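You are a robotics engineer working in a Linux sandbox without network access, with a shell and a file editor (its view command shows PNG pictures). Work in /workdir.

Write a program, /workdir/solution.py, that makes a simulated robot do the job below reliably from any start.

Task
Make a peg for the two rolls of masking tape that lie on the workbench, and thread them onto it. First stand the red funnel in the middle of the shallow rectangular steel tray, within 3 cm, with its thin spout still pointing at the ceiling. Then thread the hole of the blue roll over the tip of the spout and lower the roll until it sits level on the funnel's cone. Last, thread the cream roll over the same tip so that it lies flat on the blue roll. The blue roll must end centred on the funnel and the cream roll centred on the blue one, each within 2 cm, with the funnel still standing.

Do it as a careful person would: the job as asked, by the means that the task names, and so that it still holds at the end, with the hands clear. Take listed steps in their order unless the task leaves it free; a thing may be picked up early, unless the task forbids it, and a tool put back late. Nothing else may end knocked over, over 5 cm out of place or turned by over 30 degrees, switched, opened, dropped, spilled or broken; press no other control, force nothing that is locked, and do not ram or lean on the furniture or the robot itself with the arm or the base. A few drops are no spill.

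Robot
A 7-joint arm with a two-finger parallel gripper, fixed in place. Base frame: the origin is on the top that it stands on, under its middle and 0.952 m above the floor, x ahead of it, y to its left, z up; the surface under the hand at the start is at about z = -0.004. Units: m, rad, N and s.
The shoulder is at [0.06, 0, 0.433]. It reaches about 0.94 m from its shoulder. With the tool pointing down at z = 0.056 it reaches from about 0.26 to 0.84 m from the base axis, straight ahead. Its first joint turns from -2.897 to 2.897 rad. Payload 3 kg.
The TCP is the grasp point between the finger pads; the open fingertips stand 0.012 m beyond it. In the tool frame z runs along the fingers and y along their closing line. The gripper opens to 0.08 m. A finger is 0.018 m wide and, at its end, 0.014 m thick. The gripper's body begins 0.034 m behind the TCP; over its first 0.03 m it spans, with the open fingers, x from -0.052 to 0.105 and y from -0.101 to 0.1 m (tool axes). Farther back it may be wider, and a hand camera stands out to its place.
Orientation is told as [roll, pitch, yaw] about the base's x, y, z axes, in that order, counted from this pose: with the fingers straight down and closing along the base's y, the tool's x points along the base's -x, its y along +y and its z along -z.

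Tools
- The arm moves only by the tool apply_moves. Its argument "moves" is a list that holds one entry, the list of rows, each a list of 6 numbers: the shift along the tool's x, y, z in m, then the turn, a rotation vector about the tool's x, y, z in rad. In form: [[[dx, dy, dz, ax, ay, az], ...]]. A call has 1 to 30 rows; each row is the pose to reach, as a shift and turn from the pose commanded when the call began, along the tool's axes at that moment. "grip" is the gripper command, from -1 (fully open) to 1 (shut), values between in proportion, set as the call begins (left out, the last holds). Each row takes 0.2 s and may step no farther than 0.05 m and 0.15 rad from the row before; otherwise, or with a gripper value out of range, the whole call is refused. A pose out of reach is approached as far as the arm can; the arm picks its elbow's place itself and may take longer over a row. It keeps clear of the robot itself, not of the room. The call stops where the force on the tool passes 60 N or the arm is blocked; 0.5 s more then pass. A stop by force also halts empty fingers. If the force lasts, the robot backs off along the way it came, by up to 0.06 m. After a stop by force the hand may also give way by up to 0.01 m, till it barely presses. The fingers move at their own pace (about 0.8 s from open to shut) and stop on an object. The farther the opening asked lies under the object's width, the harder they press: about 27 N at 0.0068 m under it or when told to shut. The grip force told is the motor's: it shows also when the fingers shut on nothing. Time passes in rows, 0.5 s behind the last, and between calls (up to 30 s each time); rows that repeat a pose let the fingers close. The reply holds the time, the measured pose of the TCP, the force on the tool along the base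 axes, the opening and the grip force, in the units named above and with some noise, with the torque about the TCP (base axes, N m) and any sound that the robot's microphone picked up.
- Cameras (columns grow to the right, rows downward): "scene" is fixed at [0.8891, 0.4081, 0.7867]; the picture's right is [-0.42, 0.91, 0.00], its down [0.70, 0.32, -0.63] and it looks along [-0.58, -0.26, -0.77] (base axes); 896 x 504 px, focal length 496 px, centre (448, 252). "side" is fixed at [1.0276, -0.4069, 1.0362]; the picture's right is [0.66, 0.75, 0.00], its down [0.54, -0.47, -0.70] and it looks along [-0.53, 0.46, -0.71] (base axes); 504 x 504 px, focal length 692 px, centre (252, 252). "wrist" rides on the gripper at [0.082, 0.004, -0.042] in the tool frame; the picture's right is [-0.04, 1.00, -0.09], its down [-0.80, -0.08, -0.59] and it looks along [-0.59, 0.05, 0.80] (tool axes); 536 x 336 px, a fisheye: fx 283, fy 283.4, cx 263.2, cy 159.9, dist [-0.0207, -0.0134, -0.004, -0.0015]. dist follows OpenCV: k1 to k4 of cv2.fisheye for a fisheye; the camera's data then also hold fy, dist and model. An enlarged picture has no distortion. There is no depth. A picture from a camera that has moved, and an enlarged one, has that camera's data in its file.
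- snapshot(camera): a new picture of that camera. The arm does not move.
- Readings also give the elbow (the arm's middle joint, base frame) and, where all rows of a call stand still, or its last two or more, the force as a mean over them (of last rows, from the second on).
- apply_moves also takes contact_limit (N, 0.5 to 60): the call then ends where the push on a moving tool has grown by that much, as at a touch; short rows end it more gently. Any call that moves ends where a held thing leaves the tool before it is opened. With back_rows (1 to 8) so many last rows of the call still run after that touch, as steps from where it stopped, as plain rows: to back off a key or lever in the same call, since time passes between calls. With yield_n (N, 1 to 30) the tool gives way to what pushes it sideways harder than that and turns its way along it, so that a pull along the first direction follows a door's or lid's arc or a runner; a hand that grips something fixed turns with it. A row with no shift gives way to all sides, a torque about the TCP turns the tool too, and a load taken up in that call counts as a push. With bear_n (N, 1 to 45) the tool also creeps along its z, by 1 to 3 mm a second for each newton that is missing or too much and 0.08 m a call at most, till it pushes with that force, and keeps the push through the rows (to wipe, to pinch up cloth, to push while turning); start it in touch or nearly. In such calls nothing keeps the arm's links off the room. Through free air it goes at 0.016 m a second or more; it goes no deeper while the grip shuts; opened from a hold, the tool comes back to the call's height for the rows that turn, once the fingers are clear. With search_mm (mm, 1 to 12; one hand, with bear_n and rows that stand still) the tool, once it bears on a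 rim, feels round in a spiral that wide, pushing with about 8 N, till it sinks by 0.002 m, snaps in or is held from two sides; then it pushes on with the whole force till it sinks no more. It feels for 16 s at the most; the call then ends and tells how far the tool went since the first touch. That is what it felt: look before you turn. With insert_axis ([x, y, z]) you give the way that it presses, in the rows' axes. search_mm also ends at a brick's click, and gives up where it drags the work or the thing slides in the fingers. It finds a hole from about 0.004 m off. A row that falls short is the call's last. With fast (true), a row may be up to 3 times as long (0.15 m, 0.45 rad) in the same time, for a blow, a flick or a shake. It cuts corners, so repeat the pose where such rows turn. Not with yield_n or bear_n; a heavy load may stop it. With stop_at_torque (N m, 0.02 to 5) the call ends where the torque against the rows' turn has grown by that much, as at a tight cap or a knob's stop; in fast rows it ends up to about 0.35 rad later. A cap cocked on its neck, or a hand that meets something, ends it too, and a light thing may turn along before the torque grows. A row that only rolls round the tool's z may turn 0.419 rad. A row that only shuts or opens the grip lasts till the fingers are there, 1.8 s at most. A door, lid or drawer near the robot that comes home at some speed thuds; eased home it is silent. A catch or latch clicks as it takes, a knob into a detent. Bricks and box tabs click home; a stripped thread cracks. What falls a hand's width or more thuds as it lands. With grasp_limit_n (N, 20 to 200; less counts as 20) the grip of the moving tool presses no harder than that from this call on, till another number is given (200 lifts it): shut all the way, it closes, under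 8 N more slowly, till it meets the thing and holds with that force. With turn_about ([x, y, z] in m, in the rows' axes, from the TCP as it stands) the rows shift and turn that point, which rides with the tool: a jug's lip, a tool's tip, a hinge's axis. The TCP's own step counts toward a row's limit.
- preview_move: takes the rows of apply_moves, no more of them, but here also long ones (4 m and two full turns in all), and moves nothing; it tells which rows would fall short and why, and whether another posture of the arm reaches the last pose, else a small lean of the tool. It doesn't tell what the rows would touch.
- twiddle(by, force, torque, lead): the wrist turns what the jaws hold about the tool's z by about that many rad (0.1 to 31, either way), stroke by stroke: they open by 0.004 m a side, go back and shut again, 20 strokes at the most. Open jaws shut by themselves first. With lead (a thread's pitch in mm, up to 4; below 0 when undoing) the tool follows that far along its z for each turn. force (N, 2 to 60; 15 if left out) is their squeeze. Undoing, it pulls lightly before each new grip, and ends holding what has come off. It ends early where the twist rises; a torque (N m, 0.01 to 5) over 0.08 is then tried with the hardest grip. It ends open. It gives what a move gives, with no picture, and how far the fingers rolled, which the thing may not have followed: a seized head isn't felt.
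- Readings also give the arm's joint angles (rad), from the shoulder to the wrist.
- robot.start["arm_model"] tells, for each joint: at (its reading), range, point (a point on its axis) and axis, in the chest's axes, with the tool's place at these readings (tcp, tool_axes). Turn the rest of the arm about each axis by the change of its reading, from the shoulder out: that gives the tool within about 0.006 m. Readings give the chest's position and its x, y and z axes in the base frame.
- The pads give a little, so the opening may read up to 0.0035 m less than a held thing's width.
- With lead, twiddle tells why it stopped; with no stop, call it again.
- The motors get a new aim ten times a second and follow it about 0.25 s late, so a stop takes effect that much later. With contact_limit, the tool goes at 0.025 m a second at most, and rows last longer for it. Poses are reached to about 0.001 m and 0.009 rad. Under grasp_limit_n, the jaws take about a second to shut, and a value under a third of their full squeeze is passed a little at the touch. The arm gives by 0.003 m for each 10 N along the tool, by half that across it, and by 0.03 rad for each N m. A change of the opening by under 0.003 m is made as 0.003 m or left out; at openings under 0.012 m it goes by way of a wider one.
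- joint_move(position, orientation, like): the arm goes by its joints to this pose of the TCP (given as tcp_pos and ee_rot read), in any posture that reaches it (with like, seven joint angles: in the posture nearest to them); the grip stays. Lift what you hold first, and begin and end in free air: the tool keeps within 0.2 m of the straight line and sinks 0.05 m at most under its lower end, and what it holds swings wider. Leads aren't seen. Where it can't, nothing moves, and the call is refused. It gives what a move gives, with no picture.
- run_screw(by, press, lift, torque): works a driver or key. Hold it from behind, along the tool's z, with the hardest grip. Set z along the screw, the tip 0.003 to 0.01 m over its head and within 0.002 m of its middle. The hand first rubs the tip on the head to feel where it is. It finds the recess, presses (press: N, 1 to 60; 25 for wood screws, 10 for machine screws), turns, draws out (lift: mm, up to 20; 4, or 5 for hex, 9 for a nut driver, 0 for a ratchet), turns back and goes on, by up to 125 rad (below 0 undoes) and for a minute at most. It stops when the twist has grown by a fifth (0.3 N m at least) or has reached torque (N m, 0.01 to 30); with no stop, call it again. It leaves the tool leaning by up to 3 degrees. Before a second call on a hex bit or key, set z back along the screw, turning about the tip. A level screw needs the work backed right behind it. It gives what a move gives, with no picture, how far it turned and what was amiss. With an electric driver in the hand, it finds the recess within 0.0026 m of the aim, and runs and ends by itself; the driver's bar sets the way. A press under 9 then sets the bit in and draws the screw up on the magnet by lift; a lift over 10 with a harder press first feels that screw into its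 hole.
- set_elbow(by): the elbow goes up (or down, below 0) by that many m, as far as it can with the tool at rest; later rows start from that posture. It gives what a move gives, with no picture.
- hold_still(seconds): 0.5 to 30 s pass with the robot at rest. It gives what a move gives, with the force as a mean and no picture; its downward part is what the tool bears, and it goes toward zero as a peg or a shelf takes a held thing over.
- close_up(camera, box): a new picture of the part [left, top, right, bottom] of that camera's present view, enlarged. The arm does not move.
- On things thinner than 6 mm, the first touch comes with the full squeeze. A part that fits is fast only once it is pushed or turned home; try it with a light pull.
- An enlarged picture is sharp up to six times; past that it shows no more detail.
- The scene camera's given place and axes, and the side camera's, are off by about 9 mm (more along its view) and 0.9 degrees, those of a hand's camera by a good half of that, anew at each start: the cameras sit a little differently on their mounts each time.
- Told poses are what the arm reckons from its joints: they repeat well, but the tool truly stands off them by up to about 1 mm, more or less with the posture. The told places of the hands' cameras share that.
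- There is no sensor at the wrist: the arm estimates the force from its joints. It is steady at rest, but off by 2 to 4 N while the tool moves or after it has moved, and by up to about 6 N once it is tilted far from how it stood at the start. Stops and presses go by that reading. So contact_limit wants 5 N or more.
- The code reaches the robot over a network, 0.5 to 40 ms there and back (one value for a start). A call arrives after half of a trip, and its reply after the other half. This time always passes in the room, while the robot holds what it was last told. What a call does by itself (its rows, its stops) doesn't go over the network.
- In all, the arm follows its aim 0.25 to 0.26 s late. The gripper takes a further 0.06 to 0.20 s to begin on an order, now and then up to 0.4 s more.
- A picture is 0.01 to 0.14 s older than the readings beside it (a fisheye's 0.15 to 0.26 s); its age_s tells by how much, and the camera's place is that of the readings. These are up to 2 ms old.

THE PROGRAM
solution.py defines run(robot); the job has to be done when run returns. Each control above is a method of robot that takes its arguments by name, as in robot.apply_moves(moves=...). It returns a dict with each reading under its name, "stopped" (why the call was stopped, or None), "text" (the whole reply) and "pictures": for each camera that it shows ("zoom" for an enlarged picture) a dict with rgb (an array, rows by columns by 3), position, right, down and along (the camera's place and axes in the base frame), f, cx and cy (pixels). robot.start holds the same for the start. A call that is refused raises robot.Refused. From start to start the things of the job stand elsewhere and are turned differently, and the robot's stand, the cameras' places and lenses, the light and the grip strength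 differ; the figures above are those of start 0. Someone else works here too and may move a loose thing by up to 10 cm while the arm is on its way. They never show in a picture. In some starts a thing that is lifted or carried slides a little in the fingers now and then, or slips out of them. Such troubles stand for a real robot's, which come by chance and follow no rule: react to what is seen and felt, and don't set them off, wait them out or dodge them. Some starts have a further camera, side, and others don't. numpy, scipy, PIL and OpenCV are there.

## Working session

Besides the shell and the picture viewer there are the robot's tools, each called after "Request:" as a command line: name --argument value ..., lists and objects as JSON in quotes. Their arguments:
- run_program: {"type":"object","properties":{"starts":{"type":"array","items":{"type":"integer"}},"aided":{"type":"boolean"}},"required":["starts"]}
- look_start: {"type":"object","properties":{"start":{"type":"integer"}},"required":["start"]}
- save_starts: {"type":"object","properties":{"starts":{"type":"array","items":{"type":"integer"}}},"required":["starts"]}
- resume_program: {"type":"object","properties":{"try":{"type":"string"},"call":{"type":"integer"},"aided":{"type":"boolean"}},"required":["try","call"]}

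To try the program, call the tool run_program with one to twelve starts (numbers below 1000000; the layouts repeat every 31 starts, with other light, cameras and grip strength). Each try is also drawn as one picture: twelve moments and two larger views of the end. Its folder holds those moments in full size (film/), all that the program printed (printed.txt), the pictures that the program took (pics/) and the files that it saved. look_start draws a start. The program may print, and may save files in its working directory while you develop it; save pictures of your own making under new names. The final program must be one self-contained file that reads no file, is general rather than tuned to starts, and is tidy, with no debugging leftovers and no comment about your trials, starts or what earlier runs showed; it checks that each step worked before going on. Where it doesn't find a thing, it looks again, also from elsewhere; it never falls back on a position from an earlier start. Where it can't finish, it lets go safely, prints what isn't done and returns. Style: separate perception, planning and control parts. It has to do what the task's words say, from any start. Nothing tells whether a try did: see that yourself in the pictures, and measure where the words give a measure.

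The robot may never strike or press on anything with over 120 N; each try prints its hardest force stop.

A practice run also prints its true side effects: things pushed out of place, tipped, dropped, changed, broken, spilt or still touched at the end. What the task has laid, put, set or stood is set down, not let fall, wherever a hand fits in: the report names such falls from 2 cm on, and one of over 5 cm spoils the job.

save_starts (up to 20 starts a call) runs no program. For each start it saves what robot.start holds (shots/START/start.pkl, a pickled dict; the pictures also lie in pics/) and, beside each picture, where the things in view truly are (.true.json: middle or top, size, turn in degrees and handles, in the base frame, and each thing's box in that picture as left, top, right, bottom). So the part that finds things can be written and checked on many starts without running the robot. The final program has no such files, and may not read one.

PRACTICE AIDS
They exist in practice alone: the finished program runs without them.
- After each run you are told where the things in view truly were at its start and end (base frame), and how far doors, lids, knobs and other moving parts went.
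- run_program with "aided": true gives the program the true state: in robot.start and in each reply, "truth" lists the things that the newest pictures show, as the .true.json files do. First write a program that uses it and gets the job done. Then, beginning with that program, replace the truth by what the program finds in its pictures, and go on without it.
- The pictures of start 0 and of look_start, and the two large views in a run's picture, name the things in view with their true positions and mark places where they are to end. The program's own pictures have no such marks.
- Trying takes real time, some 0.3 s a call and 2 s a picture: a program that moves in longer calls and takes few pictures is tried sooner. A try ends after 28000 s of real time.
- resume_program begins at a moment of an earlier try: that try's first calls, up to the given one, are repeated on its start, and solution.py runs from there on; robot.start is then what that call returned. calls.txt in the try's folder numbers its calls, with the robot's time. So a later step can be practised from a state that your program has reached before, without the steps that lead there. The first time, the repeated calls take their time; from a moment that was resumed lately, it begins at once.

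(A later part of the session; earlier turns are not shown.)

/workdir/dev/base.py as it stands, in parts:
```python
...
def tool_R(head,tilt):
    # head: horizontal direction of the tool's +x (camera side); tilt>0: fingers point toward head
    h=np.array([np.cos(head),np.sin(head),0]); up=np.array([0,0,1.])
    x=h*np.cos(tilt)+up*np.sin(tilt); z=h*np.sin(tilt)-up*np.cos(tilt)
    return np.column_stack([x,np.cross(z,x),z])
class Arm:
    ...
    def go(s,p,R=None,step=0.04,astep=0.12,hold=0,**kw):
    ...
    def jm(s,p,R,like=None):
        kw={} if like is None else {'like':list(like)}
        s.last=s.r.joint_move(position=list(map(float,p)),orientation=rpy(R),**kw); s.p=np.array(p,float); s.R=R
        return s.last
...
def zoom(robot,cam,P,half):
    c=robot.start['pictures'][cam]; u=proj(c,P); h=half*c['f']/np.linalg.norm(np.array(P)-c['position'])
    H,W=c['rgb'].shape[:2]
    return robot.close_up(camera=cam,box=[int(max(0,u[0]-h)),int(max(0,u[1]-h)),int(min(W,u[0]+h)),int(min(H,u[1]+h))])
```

View /workdir/pics/a.png

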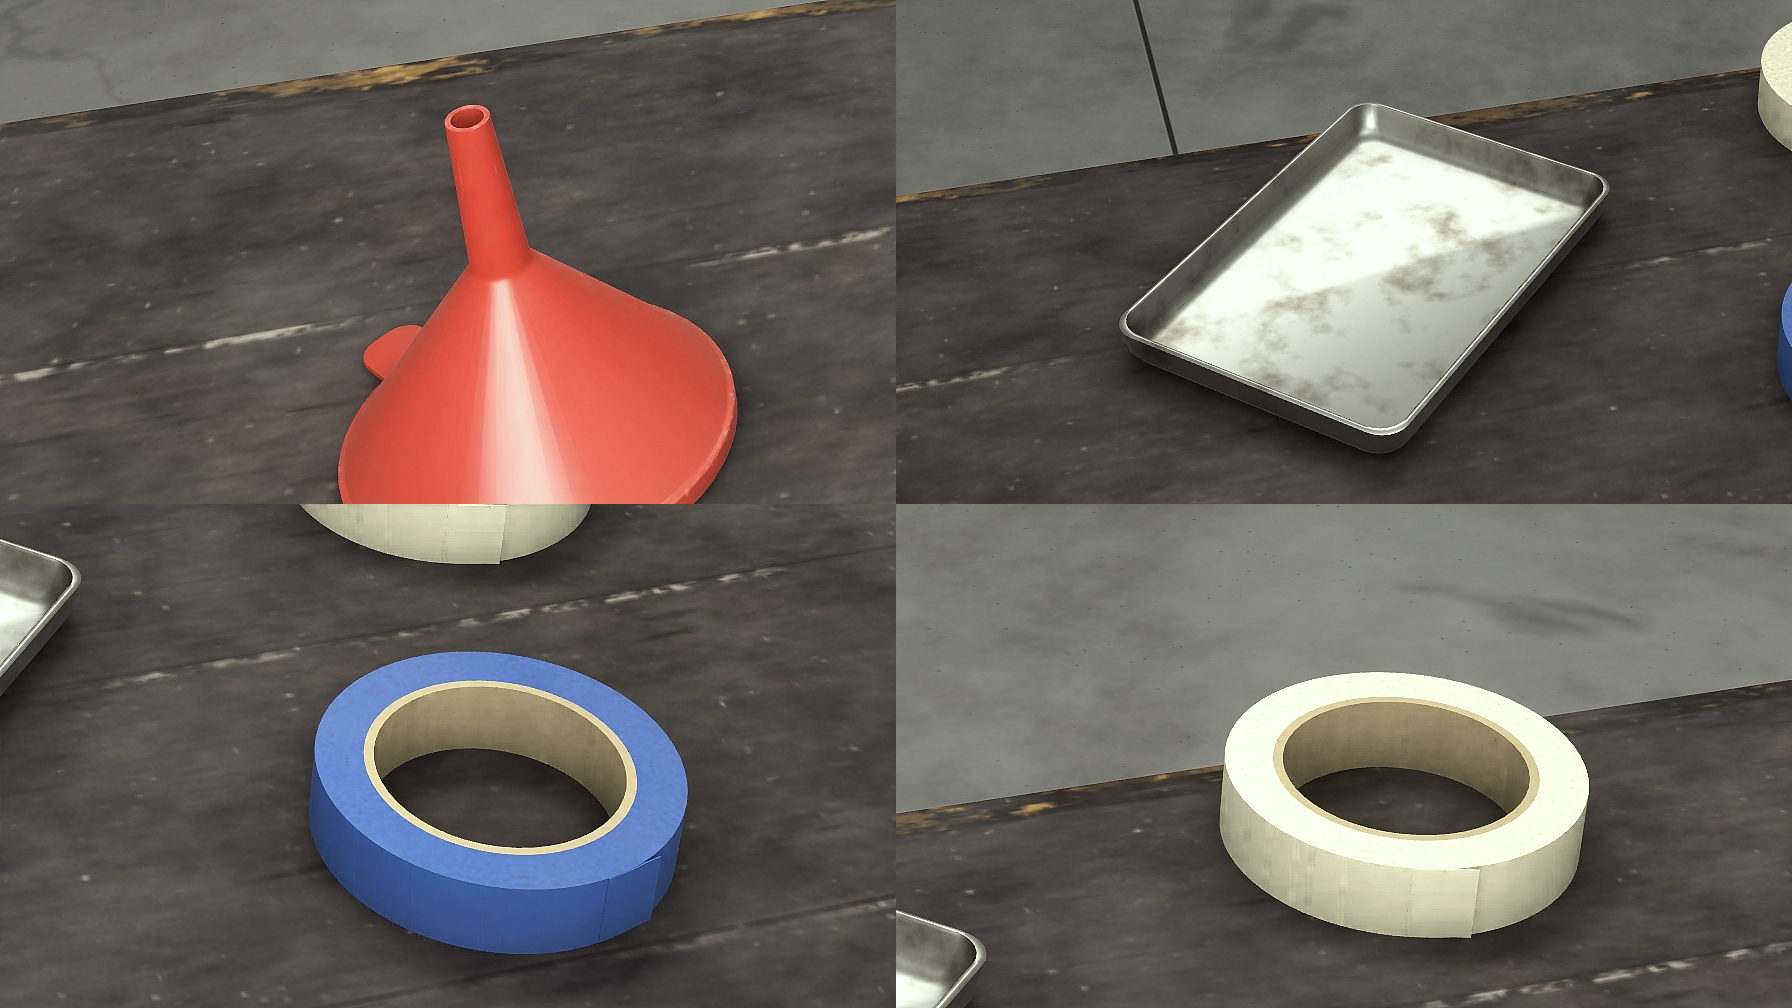

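View /workdir/pics/b.png

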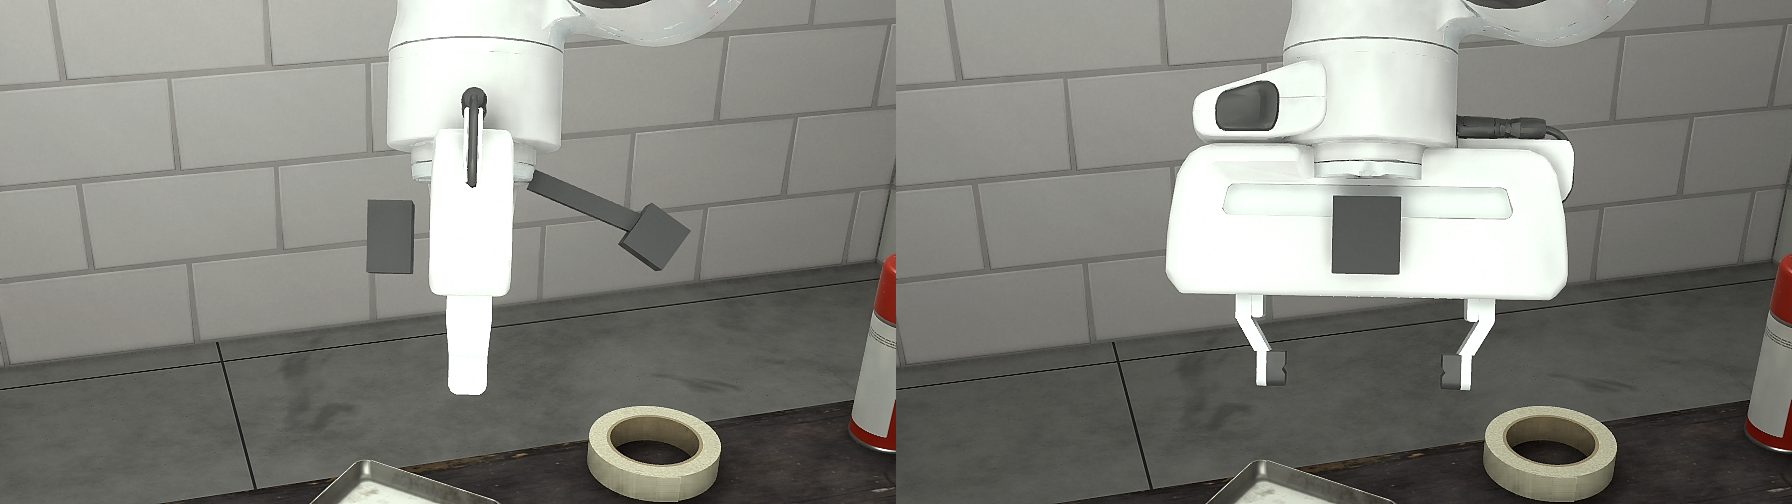

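```bash
cd /workdir && cat > dev/m1.py <<'EOF'
import pickle,numpy as np
np.set_printoptions(precision=3,suppress=True)
def bp(s,uv,z,cam='scene'):
    c=pickle.load(open(f'shots/{s}/start.pkl','rb'))['pictures'][cam]
    d=c['along']+c['right']*(uv[0]-c['cx'])/c['f']+c['down']*(uv[1]-c['cy'])/c['f']
    return c['position']+d*(z-c['position'][2])/d[2]
for s,pts in {1:[(37,310),(232,371),(369,243)],8:[(71,137),(166,268),(364,154)],5:[(595,187),(725,349)],6:[(593,199),(826,234)],11:[(554,220),(812,279)],12:[(199,164),(334,220)],16:[(479,88),(628,158)],17:[(548,136),(588,224),(758,203)],15:[(103,277),(298,188)],18:[(235,76),(259,197)]}.items():
    print(s,[bp(s,p,0.1)[:2] for p in pts])
for s,p in {8:(241,75),11:(787,247),6:(798,212),16:(679,64),18:(387,57),15:(52,182),13:(591,137),4:(677,98)}.items(): print('post',s,bp(s,p,0.105))
for s in range(20):
    d=pickle.load(open(f'shots/{s}/start.pkl','rb'));w=d['pictures']['wrist'];m=d['arm_model'];R=np.array(m['tool_axes']).T
    print(s,np.array(d['joint angles']),R.T@(w['position']-d['tcp_pos']),R.T@w['along'],R.T@w['right'],w['f'],w['rgb'].shape,d['pictures']['side']['position'],d['pictures']['side']['f'])
EOF
python3 dev/m1.py; python3 -c "
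import pickle,cv2,numpy as np
im=[pickle.load(open(f'shots/{s}/start.pkl','rb'))['pictures']['wrist']['rgb'][...,::-1] for s in range(12)]
cv2.imwrite('pics/a.png',np.vstack([np.hstack(im[k:k+3]) for k in range(0,12,3)]))"
```

```text
1 [array([-0.185, -0.142]), array([ 0.144, -0.133]), array([0.152, 0.198])]
8 [array([-0.191, -0.126]), array([ 0.151, -0.124]), array([0.141, 0.215])]
5 [array([ 0.164, -0.103]), array([0.162, 0.227])]
6 [array([0.175, 0.189]), array([-0.18 ,  0.192])]
11 [array([0.178, 0.198]), array([-0.169,  0.196])]
12 [array([ 0.17 , -0.085]), array([0.166, 0.244])]
16 [array([ 0.139, -0.136]), array([0.129, 0.209])]
17 [array([-0.193, -0.134]), array([ 0.135, -0.156]), array([0.138, 0.206])]
15 [array([-0.201, -0.133]), array([ 0.141, -0.13 ])]
18 [array([-0.226, -0.1  ]), array([ 0.123, -0.113])]
post 8 [-0.152  0.162  0.105]
post 11 [-0.136  0.146  0.105]
post 6 [-0.142  0.151  0.105]
post 16 [-0.188  0.17   0.105]
post 18 [-0.182  0.19   0.105]
post 15 [-0.167  0.173  0.105]
post 13 [-0.156  0.192  0.105]
post 4 [-0.139  0.182  0.105]
0 [ 0.92  -0.239  0.031  2.66   0.01   0.721  0.939] [ 0.082  0.004 -0.042] [-0.594  0.048  0.803] [-0.036  0.996 -0.086] 283.0 (336, 536, 3) [ 1.028 -0.407  1.036] 692.4
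1 [ 0.4   -0.168  0.04   2.721  0.012  0.586  0.431] [ 0.082  0.004 -0.043] [-0.508  0.033  0.861] [0.099 0.995 0.02 ] 275.7 (336, 536, 3) [ 1.131 -0.217  0.675] 424.3
2 [ 0.239 -0.351 -0.82   2.531 -0.337  0.883 -0.332] [ 0.089 -0.007 -0.043] [-0.616 -0.059  0.786] [-0.018  0.998  0.061] 250.3 (336, 536, 3) [ 0.977 -0.074  0.82 ] 457.2
3 [-0.002 -0.187 -0.01   2.611 -0.003  0.716 -0.012] [ 0.094  0.005 -0.049] [-0.588 -0.066  0.806] [0.013 0.996 0.091] 247.1 (336, 536, 3) [1.438 1.096 1.264] 692.4
4 [-0.642 -0.18  -0.005  2.567 -0.002  0.752 -0.648] [ 0.09  -0.004 -0.047] [-0.597 -0.009  0.802] [-0.047  0.999 -0.023] 269.0 (336, 536, 3) [0.348 0.56  0.947] 513.5
5 [ 0.253 -0.23  -0.496  2.595 -0.159  0.757 -0.115] [ 0.09  -0.001 -0.047] [-0.502 -0.055  0.863] [-0.11   0.994 -0.001] 259.2 (336, 536, 3) [0.117 0.778 1.115] 592.0
6 [ 0.869 -0.377  0.874  2.571  0.382  0.86   1.445] [ 0.084  0.004 -0.044] [-0.574 -0.026  0.819] [0.052 0.996 0.069] 254.6 (336, 536, 3) [0.791 1.076 1.154] 678.5
7 [-2.072 -0.269 -0.012  2.611 -0.007  0.801 -2.08 ] [ 0.085  0.006 -0.045] [-0.567 -0.029  0.823] [0.02  0.999 0.049] 245.2 (336, 536, 3) [-0.655 -0.202  0.795] 615.3
8 [ 0.757 -0.11   0.056  2.424  0.009  0.826  0.806] [ 0.082 -0.001 -0.043] [-0.619  0.048  0.784] [-0.001  0.998 -0.062] 267.3 (336, 536, 3) [0.768 0.541 0.859] 481.7
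9 [-1.456 -0.243 -0.009  2.618 -0.003  0.766 -1.463] [ 0.085 -0.003 -0.046] [-0.548  0.047  0.835] [0.094 0.996 0.006] 259.6 (336, 536, 3) [-0.398 -0.935  0.649] 443.9
10 [ 0.904 -0.183  0.049  2.457  0.01   0.867  0.946] [ 0.089  0.001 -0.039] [-0.548 -0.052  0.835] [-0.034  0.999  0.039] 263.5 (336, 536, 3) [ 0.658 -0.304  0.78 ] 569.3
11 [ 0.942 -0.047  0.037  2.555  0.003  0.632  0.977] [ 0.084  0.004 -0.043] [-0.498  0.024  0.867] [-0.023  0.999 -0.041] 268.7 (336, 536, 3) [0.907 0.019 0.728] 494.9
12 [ 1.314 -0.124  0.054  2.583  0.01   0.682  1.36 ] [ 0.089  0.004 -0.047] [-0.498 -0.02   0.867] [-0.014  1.     0.015] 256.2 (336, 536, 3) [ 0.535 -0.201  0.824] 543.2
13 [-0.023 -0.314 -0.346  2.524 -0.133  0.918 -0.272] [ 0.091 -0.006 -0.047] [-0.548  0.009  0.836] [0.05  0.998 0.022] 251.8 (336, 536, 3) [0.13  0.769 0.882] 525.2
14 [0.674 0.044 0.005 2.323 0.    0.775 0.679] [ 0.088  0.003 -0.044] [-0.614  0.017  0.789] [0.086 0.995 0.046] 273.0 (336, 536, 3) [-0.306  0.533  0.755] 642.9
15 [-1.475  0.199 -0.012  2.255  0.003  0.688 -1.491] [ 0.087 -0.    -0.044] [-0.541  0.028  0.841] [0.08  0.997 0.019] 238.0 (336, 536, 3) [ 0.814 -0.681  0.834] 577.0
16 [ 0.59  -0.138 -0.859  2.539 -0.162  0.698 -0.14 ] [ 0.089  0.004 -0.043] [-0.518 -0.006  0.856] [-0.079  0.996 -0.041] 273.5 (336, 536, 3) [ 1.393 -0.124  0.942] 692.4
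17 [-1.745 -0.089 -0.003  2.653  0.     0.579 -1.749] [ 0.085 -0.001 -0.044] [-0.613  0.005  0.79 ] [0.042 0.999 0.027] 256.3 (336, 536, 3) [ 0.284 -1.156  0.738] 630.3
18 [ 0.312 -0.223  0.028  2.581  0.009  0.785  0.335] [ 0.092 -0.005 -0.046] [-0.53   0.013  0.848] [0.086 0.996 0.038] 244.2 (336, 536, 3) [-0.087  0.83   1.142] 692.4
19 [ 0.407 -0.169 -0.63   2.621 -0.161  0.665 -0.089] [ 0.088 -0.006 -0.046] [-0.609 -0.035  0.792] [-0.007  0.999  0.038] 276.0 (336, 536, 3) [0.915 0.694 0.745] 458.8
```

View /workdir/pics/a.png

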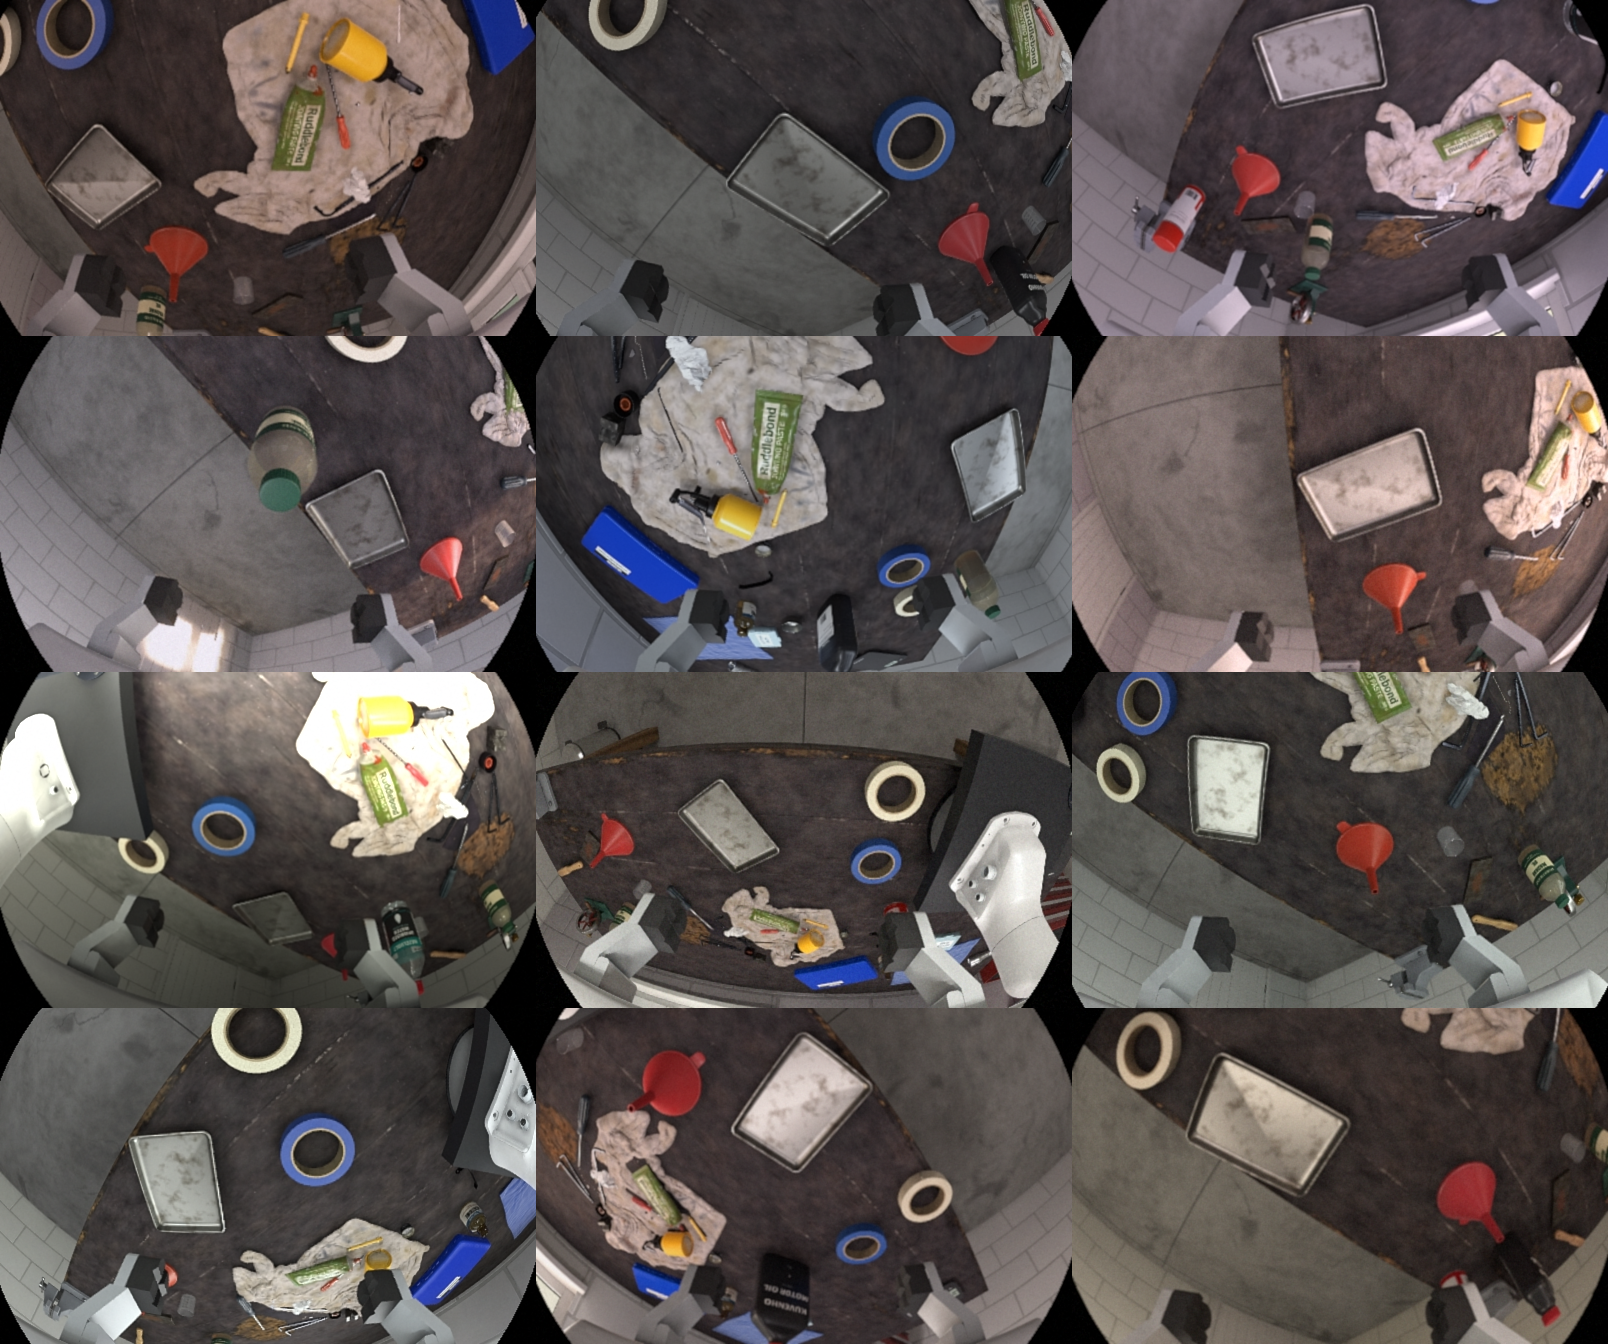

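```bash
cd /workdir && cat dev/base.py > solution.py; cat >> solution.py <<'EOF'
def run(robot):
    A=Arm(robot); log=[]
    def rec(tag,n=0):
        r=A.last; log.append(dict(tag=tag,p=A.p.copy(),R=A.R.copy(),q=r['joint angles'],tcp=r['tcp_pos'],rot=r['ee_rot'],t=r['t'],F=r['wrist_force']))
        print(tag,r['t'],r['tcp_pos'],r['joint angles'],r['elbow'],r['wrist_force'],r['stopped'])
    rec('start'); d=np.radians
    seq=[([0.45,0,0.42],180,0),([0.45,0,0.42],180,50),([0.45,0,0.42],135,50),([0.45,0,0.42],90,50),([0.55,0,0.42],45,50),([0.65,0,0.42],0,50),([0.85,0,0.4],0,50),([0.6,0.3,0.35],60,50),([0.3,0.3,0.35],150,50),([0.3,0.0,0.3],180,50),([0.25,0.0,0.2],180,50),([0.3,-0.1,0.2],220,50),([0.45,-0.1,0.2],260,50),([0.45,0,0.42],180,50),([0.45,0,0.42],180,50),([0.45,0,0.42],180,0)]
    for p,h,t in seq:
        A.go(p,tool_R(d(h),d(t))); rec(f'go {h} {t}')
    for p,h,t in seq[1:10]:
        try: A.jm(p,tool_R(d(h),d(t))); rec(f'jm {h} {t}')
        except robot.Refused as e: print('refused',e)
    A.last=robot.set_elbow(by=-0.05); rec('elbow')
    A.go(A.p+[0.02,0,0]); rec('go')
    A.go(A.p+[0.1,0,0]); rec('go')
    A.go(A.p,hold=20); rec('go')
    pickle.dump((robot.start['arm_model'],log),open('out.pkl','wb'))
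EOF
```

```text
(no output)
```

Request:
run_program --starts '[5]' --aided true

```text
start 5: the program ran to its end; ended at 63 s after 29 calls; force stops 0; side effects: none; picture: runs/003_start5/film.png
truly, at the start (base frame, m): funnel middle [0.824, -0.019, 0.062], turned 98.0 degrees; drip tray top [0.584, -0.063, 0.001], turned -73.0 degrees; masking tape middle [0.251, 0.092, 0.01], turned 131.0 degrees; masking tape middle [0.241, -0.104, 0.01], turned 164.0 degrees; steel drip tray middle [0.584, -0.063, 0.006], turned -73.0 degrees
truly, at the end (base frame, m): funnel middle [0.824, -0.019, 0.062], turned 98.0 degrees; drip tray top [0.584, -0.063, 0.001], turned -73.0 degrees; masking tape middle [0.251, 0.092, 0.01], turned 131.0 degrees; masking tape middle [0.241, -0.104, 0.01], turned 164.0 degrees; steel drip tray middle [0.584, -0.063, 0.006], turned -73.0 degrees; jointing paste tube middle [0.538, 0.306, 0.011], turned -23.0 degrees; yellow spout middle [0.423, 0.322, 0.003], turned -40.0 degrees
truly, parts that move: oil can trigger turns from 0 (shut) to 12 (open) degrees: -0 at the start, -0 to -0 on the way, -0 at the end; pump outlet turns from 0 (shut) to 4 (open) degrees: -0 at the start, -0 to -0 on the way, -0 at the end
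948] [0.33, -0.1429, 0.548] [-1.1, -0.2, 0.1] None
go 220 50 22.1 [0.3695, 0.277, 0.2309] [-0.721, 1.11, 1.227, 2.154, 2.855, -0.569, -1.471] [0.333, -0.1371, 0.5481] [0.6, 0.6, 0.4] None
go 260 50 22.8 [0.3672, 0.2735, 0.2309] [-0.73, 1.114, 1.23, 2.161, 2.85, -0.576, -1.477] [0.332, -0.1389, 0.548] [0.2, 0.0, 0.6] None
go 180 50 25.8 [0.4141, 0.1928, 0.4428] [-2.297, 0.536, 2.843, 2.571, 2.876, -0.197, 0.094] [0.016, -0.086, 0.7449] [1.0, -1.5, -0.9] None
go 180 50 26.5 [0.4141, 0.1929, 0.4429] [-2.297, 0.536, 2.843, 2.571, 2.875, -0.195, 0.093] [0.016, -0.086, 0.7449] [0.9, -1.5, -0.8] None
go 180 0 27.9 [0.4145, 0.1925, 0.4424] [-2.019, 0.358, 2.625, 2.332, 2.857, -0.571, 0.124] [0.078, -0.057, 0.7539] [-0.3, -2.1, 0.7] None
jm 180 50 33.3 [0.4496, -0.0002, 0.4204] [0.072, 0.11, -0.073, 1.974, 0.003, 1.929, -0.009] [0.177, 0.002, 0.7379] [0.4, -0.2, -1.1] None
jm 135 50 34.7 [0.45, 0.0001, 0.4201] [-0.042, -0.003, -0.19, 2.14, 0.422, 1.777, 0.471] [0.1389, -0.019, 0.749] [0.2, -0.6, 0.5] None
jm 90 50 36.0 [0.4494, -0.0002, 0.4197] [-0.375, -0.295, 0.012, 2.505, 0.817, 1.405, 0.859] [0.048, 0.0062, 0.759] [0.5, -0.5, -0.1] None
jm 45 50 37.6 [0.5501, 0.0001, 0.4206] [-0.353, -0.3, 0.213, 2.564, 1.323, 0.744, 1.236] [0.0511, 0.0218, 0.759] [0.2, -1.0, -0.7] None
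jm 0 50 39.8 [0.6503, 0.0002, 0.4199] [0.48, 0.072, -0.311, 2.143, 2.087, -0.138, 1.175] [0.161, 0.024, 0.7429] [0.3, -2.2, 0.2] None
jm 0 50 45.3 [0.8498, 0.0001, 0.4001] [-0.407, 0.604, 0.384, 1.655, -1.016, 0.086, -2.347] [0.295, -0.0681, 0.65] [1.0, -1.9, -0.5] None
jm 60 50 47.2 [0.5994, 0.3, 0.3501] [-0.309, 0.506, 0.572, 1.97, -1.906, -0.421, -2.009] [0.277, -0.0222, 0.6759] [1.4, -1.5, 0.0] None
jm 150 50 51.6 [0.2996, 0.3003, 0.3495] [0.752, -0.126, -0.188, 2.506, 0.752, 1.335, 0.688] [0.1, 0.017, 0.757] [1.1, 1.0, 0.1] None
jm 180 50 53.5 [0.2995, -0.0007, 0.2998] [0.07, -0.124, -0.075, 2.616, -0.005, 1.517, 0.007] [0.1029, -0.0031, 0.7569] [0.4, -0.2, -1.1] None
elbow 55.9 [0.2998, -0.0003, 0.2998] [1.342, -0.55, -1.374, 2.597, -0.333, 1.604, 0.421] [0.1049, -0.166, 0.7111] [1.0, -0.1, -0.1] None
go 56.7 [0.3203, -0.0003, 0.2998] [1.436, -0.501, -1.452, 2.534, -0.311, 1.6, 0.386] [0.1219, -0.153, 0.7151] [0.5, 2.3, 0.2] None
go 57.8 [0.4203, -0.0002, 0.2994] [1.937, -0.576, -1.876, 2.189, -0.337, 1.695, 0.398] [0.203, -0.1521, 0.685] [-0.1, 0.3, 0.3] None
go 62.6 [0.4198, -0.0002, 0.2996] [1.934, -0.574, -1.873, 2.192, -0.337, 1.693, 0.396] [0.202, -0.152, 0.685] [0.1, 0.1, 0.3] None
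```

```bash
cd /workdir && head -14 runs/003_start5/printed.txt
```

```text
start 0.0 [0.475, -0.0987, 0.3271] [0.253, -0.23, -0.496, 2.595, -0.159, 0.757, -0.115] [0.068, -0.038, 0.757] [0.0, 0.0, 0.0] None
go 180 0 1.4 [0.4491, -0.0003, 0.4202] [0.298, -0.496, -0.283, 2.58, -0.157, 1.045, 0.129] [-0.0101, -0.046, 0.7491] [-0.3, -1.6, 0.0] None
go 180 50 3.5 [0.4502, -0.0005, 0.4207] [0.316, 0.115, -0.33, 1.974, 0.019, 1.929, -0.033] [0.177, 0.01, 0.738] [0.8, 0.1, -1.1] None
go 135 50 5.5 [0.45, -0.0003, 0.4204] [0.202, 0.002, -0.438, 2.135, 0.426, 1.784, 0.468] [0.1409, -0.019, 0.749] [0.5, 0.1, -0.2] None
go 90 50 7.4 [0.4497, -0.0005, 0.4199] [0.136, -0.335, -0.468, 2.519, 0.707, 1.306, 0.955] [0.031, -0.0408, 0.756] [0.2, -0.1, 0.8] None
go 45 50 9.4 [0.549, -0.0002, 0.4199] [0.178, -0.312, -0.281, 2.58, 1.203, 0.606, 1.295] [0.0429, -0.026, 0.758] [1.2, -1.2, 1.4] None
go 0 50 11.5 [0.6499, 0.0002, 0.42] [0.346, 0.072, -0.18, 2.128, 2.154, -0.143, 1.1] [0.1629, 0.021, 0.742] [0.4, -2.9, 0.0] None
go 0 50 14.2 [0.8498, -0.0002, 0.4] [-0.113, 0.888, 0.312, 0.846, 2.721, -0.574, 0.232] [0.356, -0.0081, 0.5709] [0.5, -2.3, -0.1] None
go 60 50 16.9 [0.5999, 0.2998, 0.3502] [-0.634, 0.803, 1.332, 1.862, 2.426, -0.332, -0.157] [0.3019, -0.0778, 0.638] [1.1, -0.9, 1.0] None
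go 150 50 18.5 [0.5077, 0.2992, 0.3502] [-0.724, 0.965, 1.388, 1.887, 2.873, -0.565, -1.016] [0.315, -0.117, 0.6009] [-0.3, -0.8, 1.3] None
go 180 50 19.7 [0.4138, 0.2516, 0.3325] [-0.972, 0.995, 1.51, 2.201, 2.855, -0.574, -1.145] [0.279, -0.175, 0.6011] [0.3, -1.4, -0.2] None
go 180 50 20.9 [0.4099, 0.3016, 0.2317] [-0.75, 1.136, 1.332, 2.189, 2.552, -0.393, -0.948] [0.33, -0.1429, 0.548] [-1.1, -0.2, 0.1] None
go 220 50 22.1 [0.3695, 0.277, 0.2309] [-0.721, 1.11, 1.227, 2.154, 2.855, -0.569, -1.471] [0.333, -0.1371, 0.5481] [0.6, 0.6, 0.4] None
go 260 50 22.8 [0.3672, 0.2735, 0.2309] [-0.73, 1.114, 1.23, 2.161, 2.85, -0.576, -1.477] [0.332, -0.1389, 0.548] [0.2, 0.0, 0.6] None
```

```bash
cd /workdir && cat > dev/k1.py <<'EOF'
import sys; sys.path.insert(0,'dev')
from base import *
np.set_printoptions(precision=3,suppress=True,linewidth=200)
m,log=pickle.load(open('runs/003_start5/out.pkl','rb'))
at=np.array(m['at']);P=np.array(m['point'])+[0,0,.433];AX=np.array(m['axis']);AX/=np.linalg.norm(AX,axis=1)[:,None];tcp=np.array(m['tcp'])+[0,0,.433];TR=np.array(m['tool_axes']).T
lim=np.array(m['range'])
def fk(q):
    R=np.eye(3);t=np.zeros(3);pts=[];axs=[]
    for i in range(7):
        pts.append(R@P[i]+t);axs.append(R@AX[i])
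        Ri=Rot.from_rotvec(AX[i]*(q[i]-at[i])).as_matrix()
        t=t+R@(P[i]-Ri@P[i]);R=R@Ri
    p=R@tcp+t;pts=np.array(pts);axs=np.array(axs)
    return p,R@TR,np.vstack([np.cross(axs,p-pts).T,axs.T]),pts,axs
print(fk(np.zeros(7))[3],fk(np.zeros(7))[4],fk(np.zeros(7))[:2])
for a,b in zip(log[:-1],log[1:]):
    q=np.array(a['q']);p0,Ra,*_=fk(q);p1,Rb,*_=fk(b['q'])
    rv=Rot.from_matrix(Rb@Ra.T).as_rotvec()
    for s in np.linspace(0,1,30):
        for it in range(2):
            p,R,J,*_=fk(q)
            e=np.r_[p0+s*(p1-p0)-p,Rot.from_matrix(Rot.from_rotvec(s*rv).as_matrix()@Ra@R.T).as_rotvec()]
            q=np.clip(q+J.T@np.linalg.solve(J@J.T+1e-5*np.eye(6),e),lim[:,0],lim[:,1])
    print(b['tag'],p1-b['tcp'],q-b['q'])
EOF
python3 dev/k1.py
```

```text
[[ 0.06   0.     0.433]
 [ 0.06   0.     0.433]
 [ 0.06   0.     0.749]
 [ 0.143 -0.     0.749]
 [ 0.06  -0.     1.133]
 [ 0.06  -0.     1.133]
 [-0.028  0.     1.24 ]] [[ 0.  0.  1.]
 [ 0.  1.  0.]
 [ 0. -0.  1.]
 [ 0.  1.  0.]
 [ 0.  0.  1.]
 [ 0.  1.  0.]
 [-0. -0.  1.]] (array([-0.028,  0.   ,  1.34 ]), array([[ 1.,  0., -0.],
       [-0.,  1., -0.],
       [ 0.,  0.,  1.]]))
go 180 0 [-0.    -0.001 -0.   ] [ 0.009 -0.001 -0.008 -0.    -0.005  0.001  0.004]
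go 180 50 [-0. -0.  0.] [ 0.011  0.    -0.012 -0.     0.001  0.    -0.001]
go 135 50 [ 0.  0. -0.] [ 0.012  0.    -0.012 -0.     0.     0.    -0.   ]
go 90 50 [-0. -0.  0.] [-0.033  0.005  0.03  -0.001  0.008  0.007 -0.007]
go 45 50 [ 0. -0. -0.] [ 0.01  -0.001 -0.01   0.    -0.003 -0.003  0.001]
go 0 50 [ 0. -0. -0.] [-0.014  0.     0.013 -0.002  0.006 -0.001 -0.007]
go 0 50 [ 0.    -0.001  0.001] [ 0.743 -0.196 -0.993  0.77  -1.419  0.787  1.845]
go 60 50 [-0.    -0.001  0.   ] [ 0.032 -0.045 -0.099 -0.044  0.303  0.017 -0.29 ]
go 150 50 [ 0.  0. -0.] [-0.031  0.194  0.19   0.052 -0.451 -0.011  0.392]
go 180 50 [-0.  0.  0.] [-0.     0.004  0.003  0.001 -0.009 -0.001  0.009]
go 180 50 [-0.  0. -0.] [ 0.021 -0.049 -0.064 -0.026  0.199  0.017 -0.201]
go 220 50 [ 0.    -0.001 -0.   ] [-0.054  0.147  0.134  0.036 -0.324 -0.007  0.314]
go 260 50 [-0. -0. -0.] [ 0.    -0.001 -0.001 -0.     0.002  0.    -0.002]
go 180 50 [-0. -0.  0.] [-0.003 -0.001 -0.004 -0.002 -0.014 -0.    -0.024]
go 180 50 [ 0. -0.  0.] [ 0.002  0.001  0.002  0.001 -0.014 -0.     0.017]
go 180 0 [ 0. -0.  0.] [-0.017 -0.004  0.011 -0.001  0.005  0.001 -0.015]
jm 180 50 [0.    0.001 0.   ] [-1.963 -1.373  1.465 -0.056  0.57   0.307 -1.005]
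jm 135 50 [-0.     0.001 -0.001] [ 0.004 -0.    -0.004  0.    -0.    -0.     0.   ]
jm 90 50 [ 0. -0. -0.] [ 0.246 -0.009 -0.231  0.007 -0.047 -0.048  0.04 ]
jm 45 50 [-0.    -0.001 -0.   ] [ 0.029  0.002 -0.027  0.001 -0.006 -0.008  0.002]
jm 0 50 [ 0.    -0.001  0.   ] [-0.419  0.014  0.381 -0.085  0.355 -0.031 -0.405]
jm 0 50 [ 0.  0. -0.] [ 1.03   0.084 -1.051 -0.038  2.315  0.122  4.424]
jm 60 50 [ 0.001 -0.001  0.001] [-0.537  0.293  0.617  0.27   0.694  0.416 -0.975]
jm 150 50 [0.    0.    0.001] [-1.117  0.823  1.232 -0.568 -3.614 -1.911 -2.733]
jm 180 50 [ 0. -0.  0.] [ 0.398 -0.015 -0.401 -0.    -0.035  0.001  0.043]
elbow [-0.  0.  0.] [-1.271  0.427  1.3    0.018  0.329 -0.085 -0.411]
go [ 0. -0.  0.] [ 0.003 -0.011 -0.003 -0.001 -0.007  0.003  0.008]
go [ 0. -0.  0.] [-0.003 -0.005  0.004 -0.    -0.003  0.002  0.004]
go [-0.  0.  0.] [-0. -0.  0. -0. -0.  0.  0.]
```

```bash
cd /workdir && cat dev/base.py > solution.py; cat >> solution.py <<'EOF'
d=np.radians
def run(robot):
    A=Arm(robot); out={}
    def truth(tag):
        r=robot.snapshot(camera='scene'); T=r['truth']
        g=lambda n:[t for t in T if t['name']==n]
        print(tag,[(t['name'][:4],t['centre'],t['tilt'],t['foot_top_z']) for t in g('funnel')+g('masking tape')])
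        return g('funnel')[0],g('drip tray')[0],g('masking tape'),g('steel drip tray')
    def axis(f):
        y=d(f['yaw']); return np.array(f['centre'][:2])-(f['size'][0]-f['size'][1])/2*np.array([np.cos(y),np.sin(y)])
    G=lambda w:1-2*w/0.08
    def st(tag):
        r=A.last; print('  ',tag,r['t'],r['tcp_pos'],r['ee_rot'],'F',r['wrist_force'],r['moment'],'w',r['grip_width'],r['grasp_force'],[l for l in r['text'].split('\n') if 'sound' in l or 'heard' in l])
    def pic(tag,P):
        out[tag]=zoom(robot,'scene',P,0.12); out[tag+'w']=robot.snapshot(camera='wrist')
    f,tr,rolls,s=truth('start'); print(s)
    a=axis(f); z0,zt=f['foot_top_z']; R=tool_R(d(180),0)
    A.go([*a,0.3],R); A.go([*a,zt-0.02],grip=G(0.05)); A.go(A.p,grip=1); st('grip')
    A.go(A.p+[0,0,0.06]); A.go([*tr['top'][:2],A.p[2]]); st('above'); truth('held')
    A.go(A.p-[0,0,0.045]); A.go(A.p-[0,0,0.016],step=0.002,contact_limit=5); st('down'); print(A.last['text'])
    A.go(A.p,grip=G(0.05)); A.go(A.p+[0,0,0.15]); f,tr,rolls,_=truth('funnel set')
    for k in (0,1):
        ro=rolls[k]; D=ro['size'][0]; top=ro['foot_top_z'][1]; mid=D*0.419
        R=tool_R(d(180),d(50)); off=np.array([0.003,mid,0])
        g=np.array([*ro['centre'][:2],top])+off
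        A.go([*g[:2],0.26],R); A.go(g+[0,0,0.05]); pic(f'pre{k}',g); A.go(g,step=0.015); st('at'); A.go(A.p,grip=1); st('grip')
        A.go(A.p+[0,0,0.16]); st('lift'); truth('lifted')
        a=axis(f); t=np.array([*a,0])+off
        A.go([*t[:2],A.p[2]]); pic(f'hover{k}',[*a,0.12]); truth('hover')
        seat=top+0.004+0.034*D/0.119+k*ro['size'][2]
        A.go([*t[:2],seat+0.025],step=0.015); st('near'); pic(f'near{k}',[*a,0.07])
        A.go([*t[:2],seat-0.004],step=0.002,contact_limit=5); st('down'); print('seat',seat); truth('down'); pic(f'down{k}',[*a,0.07])
        A.go(A.p,grip=G(A.last['grip_width']+0.008)); st('open'); truth('open')
        A.go(A.p+[0,0,0.03],step=0.01); A.go(A.p+[0,0,0.15]); f,tr,_,_=truth('left'); pic(f'left{k}',[*a,0.07])
    pickle.dump(out,open('out.pkl','wb'))
EOF
```

```text
(no output)
```

Request:
run_program --starts '[8]' --aided true

```text
start 8: the program ran to its end; ended at 51 s after 64 calls; force stops 0; side effects: masking tape was dropped, not set down; picture: runs/004_start8/film.png
truly, at the start (base frame, m): funnel middle [0.61, 0.414, 0.053], turned -138.0 degrees; drip tray top [0.483, 0.179, -0.003], turned -14.0 degrees; masking tape middle [0.302, 0.066, 0.005], turned 167.0 degrees; masking tape middle [0.416, -0.033, 0.005], turned -103.0 degrees; jointing paste tube middle [0.3, 0.416, 0.006], turned 26.0 degrees; yellow oil can middle [0.181, 0.405, 0.022], turned 154.0 degrees; red screwdriver middle [0.25, 0.44, -0.001], turned -144.0 degrees; yellow spout middle [0.218, 0.346, -0.002], turned 9.0 degrees; oil can trigger middle [0.168, 0.467, 0.043], turned to -0.0 degrees (shut 0.0, open 12.0); steel drip tray middle [0.483, 0.179, 0.002], turned -14.0 degrees; small screw middle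 [0.233, 0.464, -0.003], turned -53.0 degrees; oily rag middle [0.237, 0.458, -0.005], its own corners [[0.238, 0.278, -0.006], [0.458, 0.47, -0.006], [0.142, 0.632, -0.006], [0.046, 0.378, -0.006]], 100% lying open; black pump head middle [0.176, 0.435, 0.018], turned 154.0 degrees; crumpled tissue middle [0.335, 0.573, 0.001], its own corners [[0.334, 0.535, -0.005], [0.357, 0.563, -0.005], [0.352, 0.619, -0.006], [0.309, 0.559, -0.005]], 91% lying open; pump outlet middle [0.161, 0.496, 0.025], turned to -0.0 degrees (shut 0.0, open 4.0); thickest hex key middle [0.332, 0.576, -0.003], turned 136.0 degrees
truly, at the end (base frame, m): funnel middle [0.735, 0.441, 0.053], turned -128.0 degrees; drip tray top [0.483, 0.179, -0.003], turned -14.0 degrees; masking tape middle [0.573, 0.321, 0.005], turned 174.0 degrees; masking tape middle [0.416, -0.033, 0.005], turned -103.0 degrees; steel drip tray middle [0.483, 0.179, 0.002], turned -14.0 degrees; measuring beaker middle [0.594, 0.586, 0.017], turned 58.0 degrees; cross-head screwdriver middle [0.433, 0.611, 0.005], turned 159.0 degrees
truly, parts that move: oil can trigger turns from 0 (shut) to 12 (open) degrees: -0 at the start, -0 to -0 on the way, -0 at the end; pump outlet turns from 0 (shut) to 4 (open) degrees: -0 at the start, -0 to -0 on the way, -0 at the end
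 [0.587, 0.325, 0.165], 0, [0.153, 0.178]), ('mask', [0.416, -0.033, 0.005], 0, [-0.007, 0.017])]
   near 25.0 [0.5872, 0.3682, 0.1558] [0.0, 0.867, 0.004] F [0.4, 1.1, 0.5] [0.06, 0.06, 0.23] w 0.0173 38.2 []
   down 28.2 [0.5852, 0.3671, 0.1334] [0.004, 0.866, 0.003] F [1.5, 1.2, 1.2] [0.19, -0.02, 0.28] w 0.0171 38.5 []
seat 0.051857142857142866
down [('funn', [0.649, 0.381, 0.053], 0, [-0.007, 0.114]), ('mask', [0.584, 0.322, 0.122], 0, [0.109, 0.134]), ('mask', [0.416, -0.033, 0.005], 0, [-0.007, 0.017])]
   open 29.2 [0.585, 0.3672, 0.1333] [0.002, 0.867, 0.003] F [1.4, 1.2, 1.8] [0.16, -0.03, 0.27] w 0.025 0.0 []
open [('funn', [0.735, 0.441, 0.053], 0, [-0.007, 0.114]), ('mask', [0.573, 0.321, 0.005], 0, [-0.007, 0.017]), ('mask', [0.416, -0.033, 0.005], 0, [-0.007, 0.017])]
left [('funn', [0.735, 0.441, 0.053], 0, [-0.007, 0.114]), ('mask', [0.573, 0.321, 0.005], 0, [-0.007, 0.017]), ('mask', [0.416, -0.033, 0.005], 0, [-0.007, 0.017])]
   at 38.1 [0.3442, -0.0533, 0.1014] [-0.002, 0.871, -0.002] F [0.7, 1.0, 2.1] [-0.05, -0.14, 0.28] w 0.025 0.2 []
   grip 39.2 [0.3441, -0.0533, 0.1014] [-0.002, 0.871, -0.002] F [0.7, 0.9, 2.2] [-0.04, -0.14, 0.27] w 0.0 28.4 []
   lift 40.7 [0.3438, -0.0531, 0.2615] [-0.001, 0.869, -0.002] F [0.4, 2.1, 0.1] [-0.08, 0.12, 0.22] w 0.0 28.5 []
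lifted [('funn', [0.735, 0.441, 0.053], 0, [-0.007, 0.114]), ('mask', [0.573, 0.321, 0.005], 0, [-0.007, 0.017]), ('mask', [0.416, -0.033, 0.005], 0, [-0.007, 0.017])]
hover [('funn', [0.735, 0.441, 0.053], 0, [-0.007, 0.114]), ('mask', [0.573, 0.321, 0.005], 0, [-0.007, 0.017]), ('mask', [0.416, -0.033, 0.005], 0, [-0.007, 0.017])]
   near 46.4 [0.6056, 0.337, 0.1861] [-0.001, 0.869, 0.0] F [2.4, 0.2, 1.8] [0.04, 0.14, 0.14] w 0.0 28.2 []
   down 47.6 [0.6056, 0.3368, 0.182] [-0.001, 0.867, -0.002] F [1.8, -0.4, 1.9] [0.1, 0.09, 0.03] w 0.0 28.5 []
seat 0.07585714285714287
down [('funn', [0.735, 0.441, 0.053], 0, [-0.007, 0.114]), ('mask', [0.573, 0.321, 0.005], 0, [-0.007, 0.017]), ('mask', [0.416, -0.033, 0.005], 0, [-0.007, 0.017])]
   open 48.6 [0.6056, 0.3368, 0.182] [-0.001, 0.867, -0.002] F [1.8, -0.4, 1.8] [0.11, 0.09, 0.03] w 0.0079 0.1 []
open [('funn', [0.735, 0.441, 0.053], 0, [-0.007, 0.114]), ('mask', [0.573, 0.321, 0.005], 0, [-0.007, 0.017]), ('mask', [0.416, -0.033, 0.005], 0, [-0.007, 0.017])]
left [('funn', [0.735, 0.441, 0.053], 0, [-0.007, 0.114]), ('mask', [0.573, 0.321, 0.005], 0, [-0.007, 0.017]), ('mask', [0.416, -0.033, 0.005], 0, [-0.007, 0.017])]
```

```bash
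cd /workdir && head -26 runs/004_start8/printed.txt | cut -c1-220
```

```text
start [('funn', [0.61, 0.414, 0.053], 0, [-0.007, 0.114]), ('mask', [0.302, 0.066, 0.005], 0, [-0.007, 0.017]), ('mask', [0.416, -0.033, 0.005], 0, [-0.007, 0.017])]
[{'name': 'steel drip tray', 'centre': [0.483, 0.179, 0.002], 'size': [0.194, 0.135, 0.017], 'yaw': -14.0, 'tilt': 0, 'foot_top_z': [-0.007, 0.01]}]
   grip 5.2 [0.6174, 0.4206, 0.0938] [0.0, 0.002, 0.0] F [0.5, -0.3, 0.0] [0.12, 0.09, 0.07] w 0.0 25.9 []
   above 8.0 [0.4828, 0.1784, 0.154] [0.002, 0.0, 0.0] F [-0.7, 1.4, 1.6] [-0.09, -0.01, 0.1] w 0.0 26.2 []
held [('funn', [0.649, 0.381, 0.053], 0, [-0.007, 0.114]), ('mask', [0.302, 0.066, 0.005], 0, [-0.007, 0.017]), ('mask', [0.416, -0.033, 0.005], 0, [-0.007, 0.017])]
   down 11.1 [0.4831, 0.1795, 0.0929] [-0.002, 0.002, 0.0] F [-0.3, -0.4, 0.5] [0.17, 0.03, 0.2] w 0.0 26.0 []
t: 11.1
tcp_pos: [0.4831, 0.1795, 0.0929]
ee_rot: [-0.002, 0.002, 0.0]
wrist_force: [-0.3, -0.4, 0.5]
moment: [0.17, 0.03, 0.2]
grip_width: 0.0
grasp_force: 26.0
joint angles: [0.408, 0.522, -0.003, 2.457, 0.012, 0.164, 0.393]
elbow: [0.2701, 0.0901, 0.6661]
joints allow a turn about the tool's z of: [2.443, -4.887]
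chest position: [0.0001, 0.0, 0.4329]
chest axes: [[1.0, 0.0, 0.0], [0.0, 1.0, 0.0], [0.0, 0.0, 1.0]]
funnel set [('funn', [0.649, 0.381, 0.053], 0, [-0.007, 0.114]), ('mask', [0.302, 0.066, 0.005], 0, [-0.007, 0.017]), ('mask', [0.416, -0.033, 0.005], 0, [-0.007, 0.017])]
   at 18.6 [0.3053, 0.1114, 0.016] [0.002, 0.873, 0.0] F [-1.0, -0.7, 3.4] [0.14, -0.2, 0.1] w 0.0499 0.1 []
   grip 19.7 [0.3054, 0.1114, 0.0165] [0.002, 0.873, -0.002] F [-0.7, 0.1, 4.0] [0.09, -0.24, 0.09] w 0.0173 38.0 []
   lift 21.0 [0.3048, 0.1114, 0.1765] [0.004, 0.873, 0.001] F [0.3, 0.9, -0.4] [0.14, 0.07, 0.0] w 0.0173 37.6 []
lifted [('funn', [0.649, 0.381, 0.053], 0, [-0.007, 0.114]), ('mask', [0.303, 0.067, 0.165], 0, [0.152, 0.177]), ('mask', [0.416, -0.033, 0.005], 0, [-0.007, 0.017])]
hover [('funn', [0.649, 0.381, 0.053], 0, [-0.007, 0.114]), ('mask', [0.587, 0.325, 0.165], 0, [0.153, 0.178]), ('mask', [0.416, -0.033, 0.005], 0, [-0.007, 0.017])]
   near 25.0 [0.5872, 0.3682, 0.1558] [0.0, 0.867, 0.004] F [0.4, 1.1, 0.5] [0.06, 0.06, 0.23] w 0.0173 38.2 []
   down 28.2 [0.5852, 0.3671, 0.1334] [0.004, 0.866, 0.003] F [1.5, 1.2, 1.2] [0.19, -0.02, 0.28] w 0.0171 38.5 []
```

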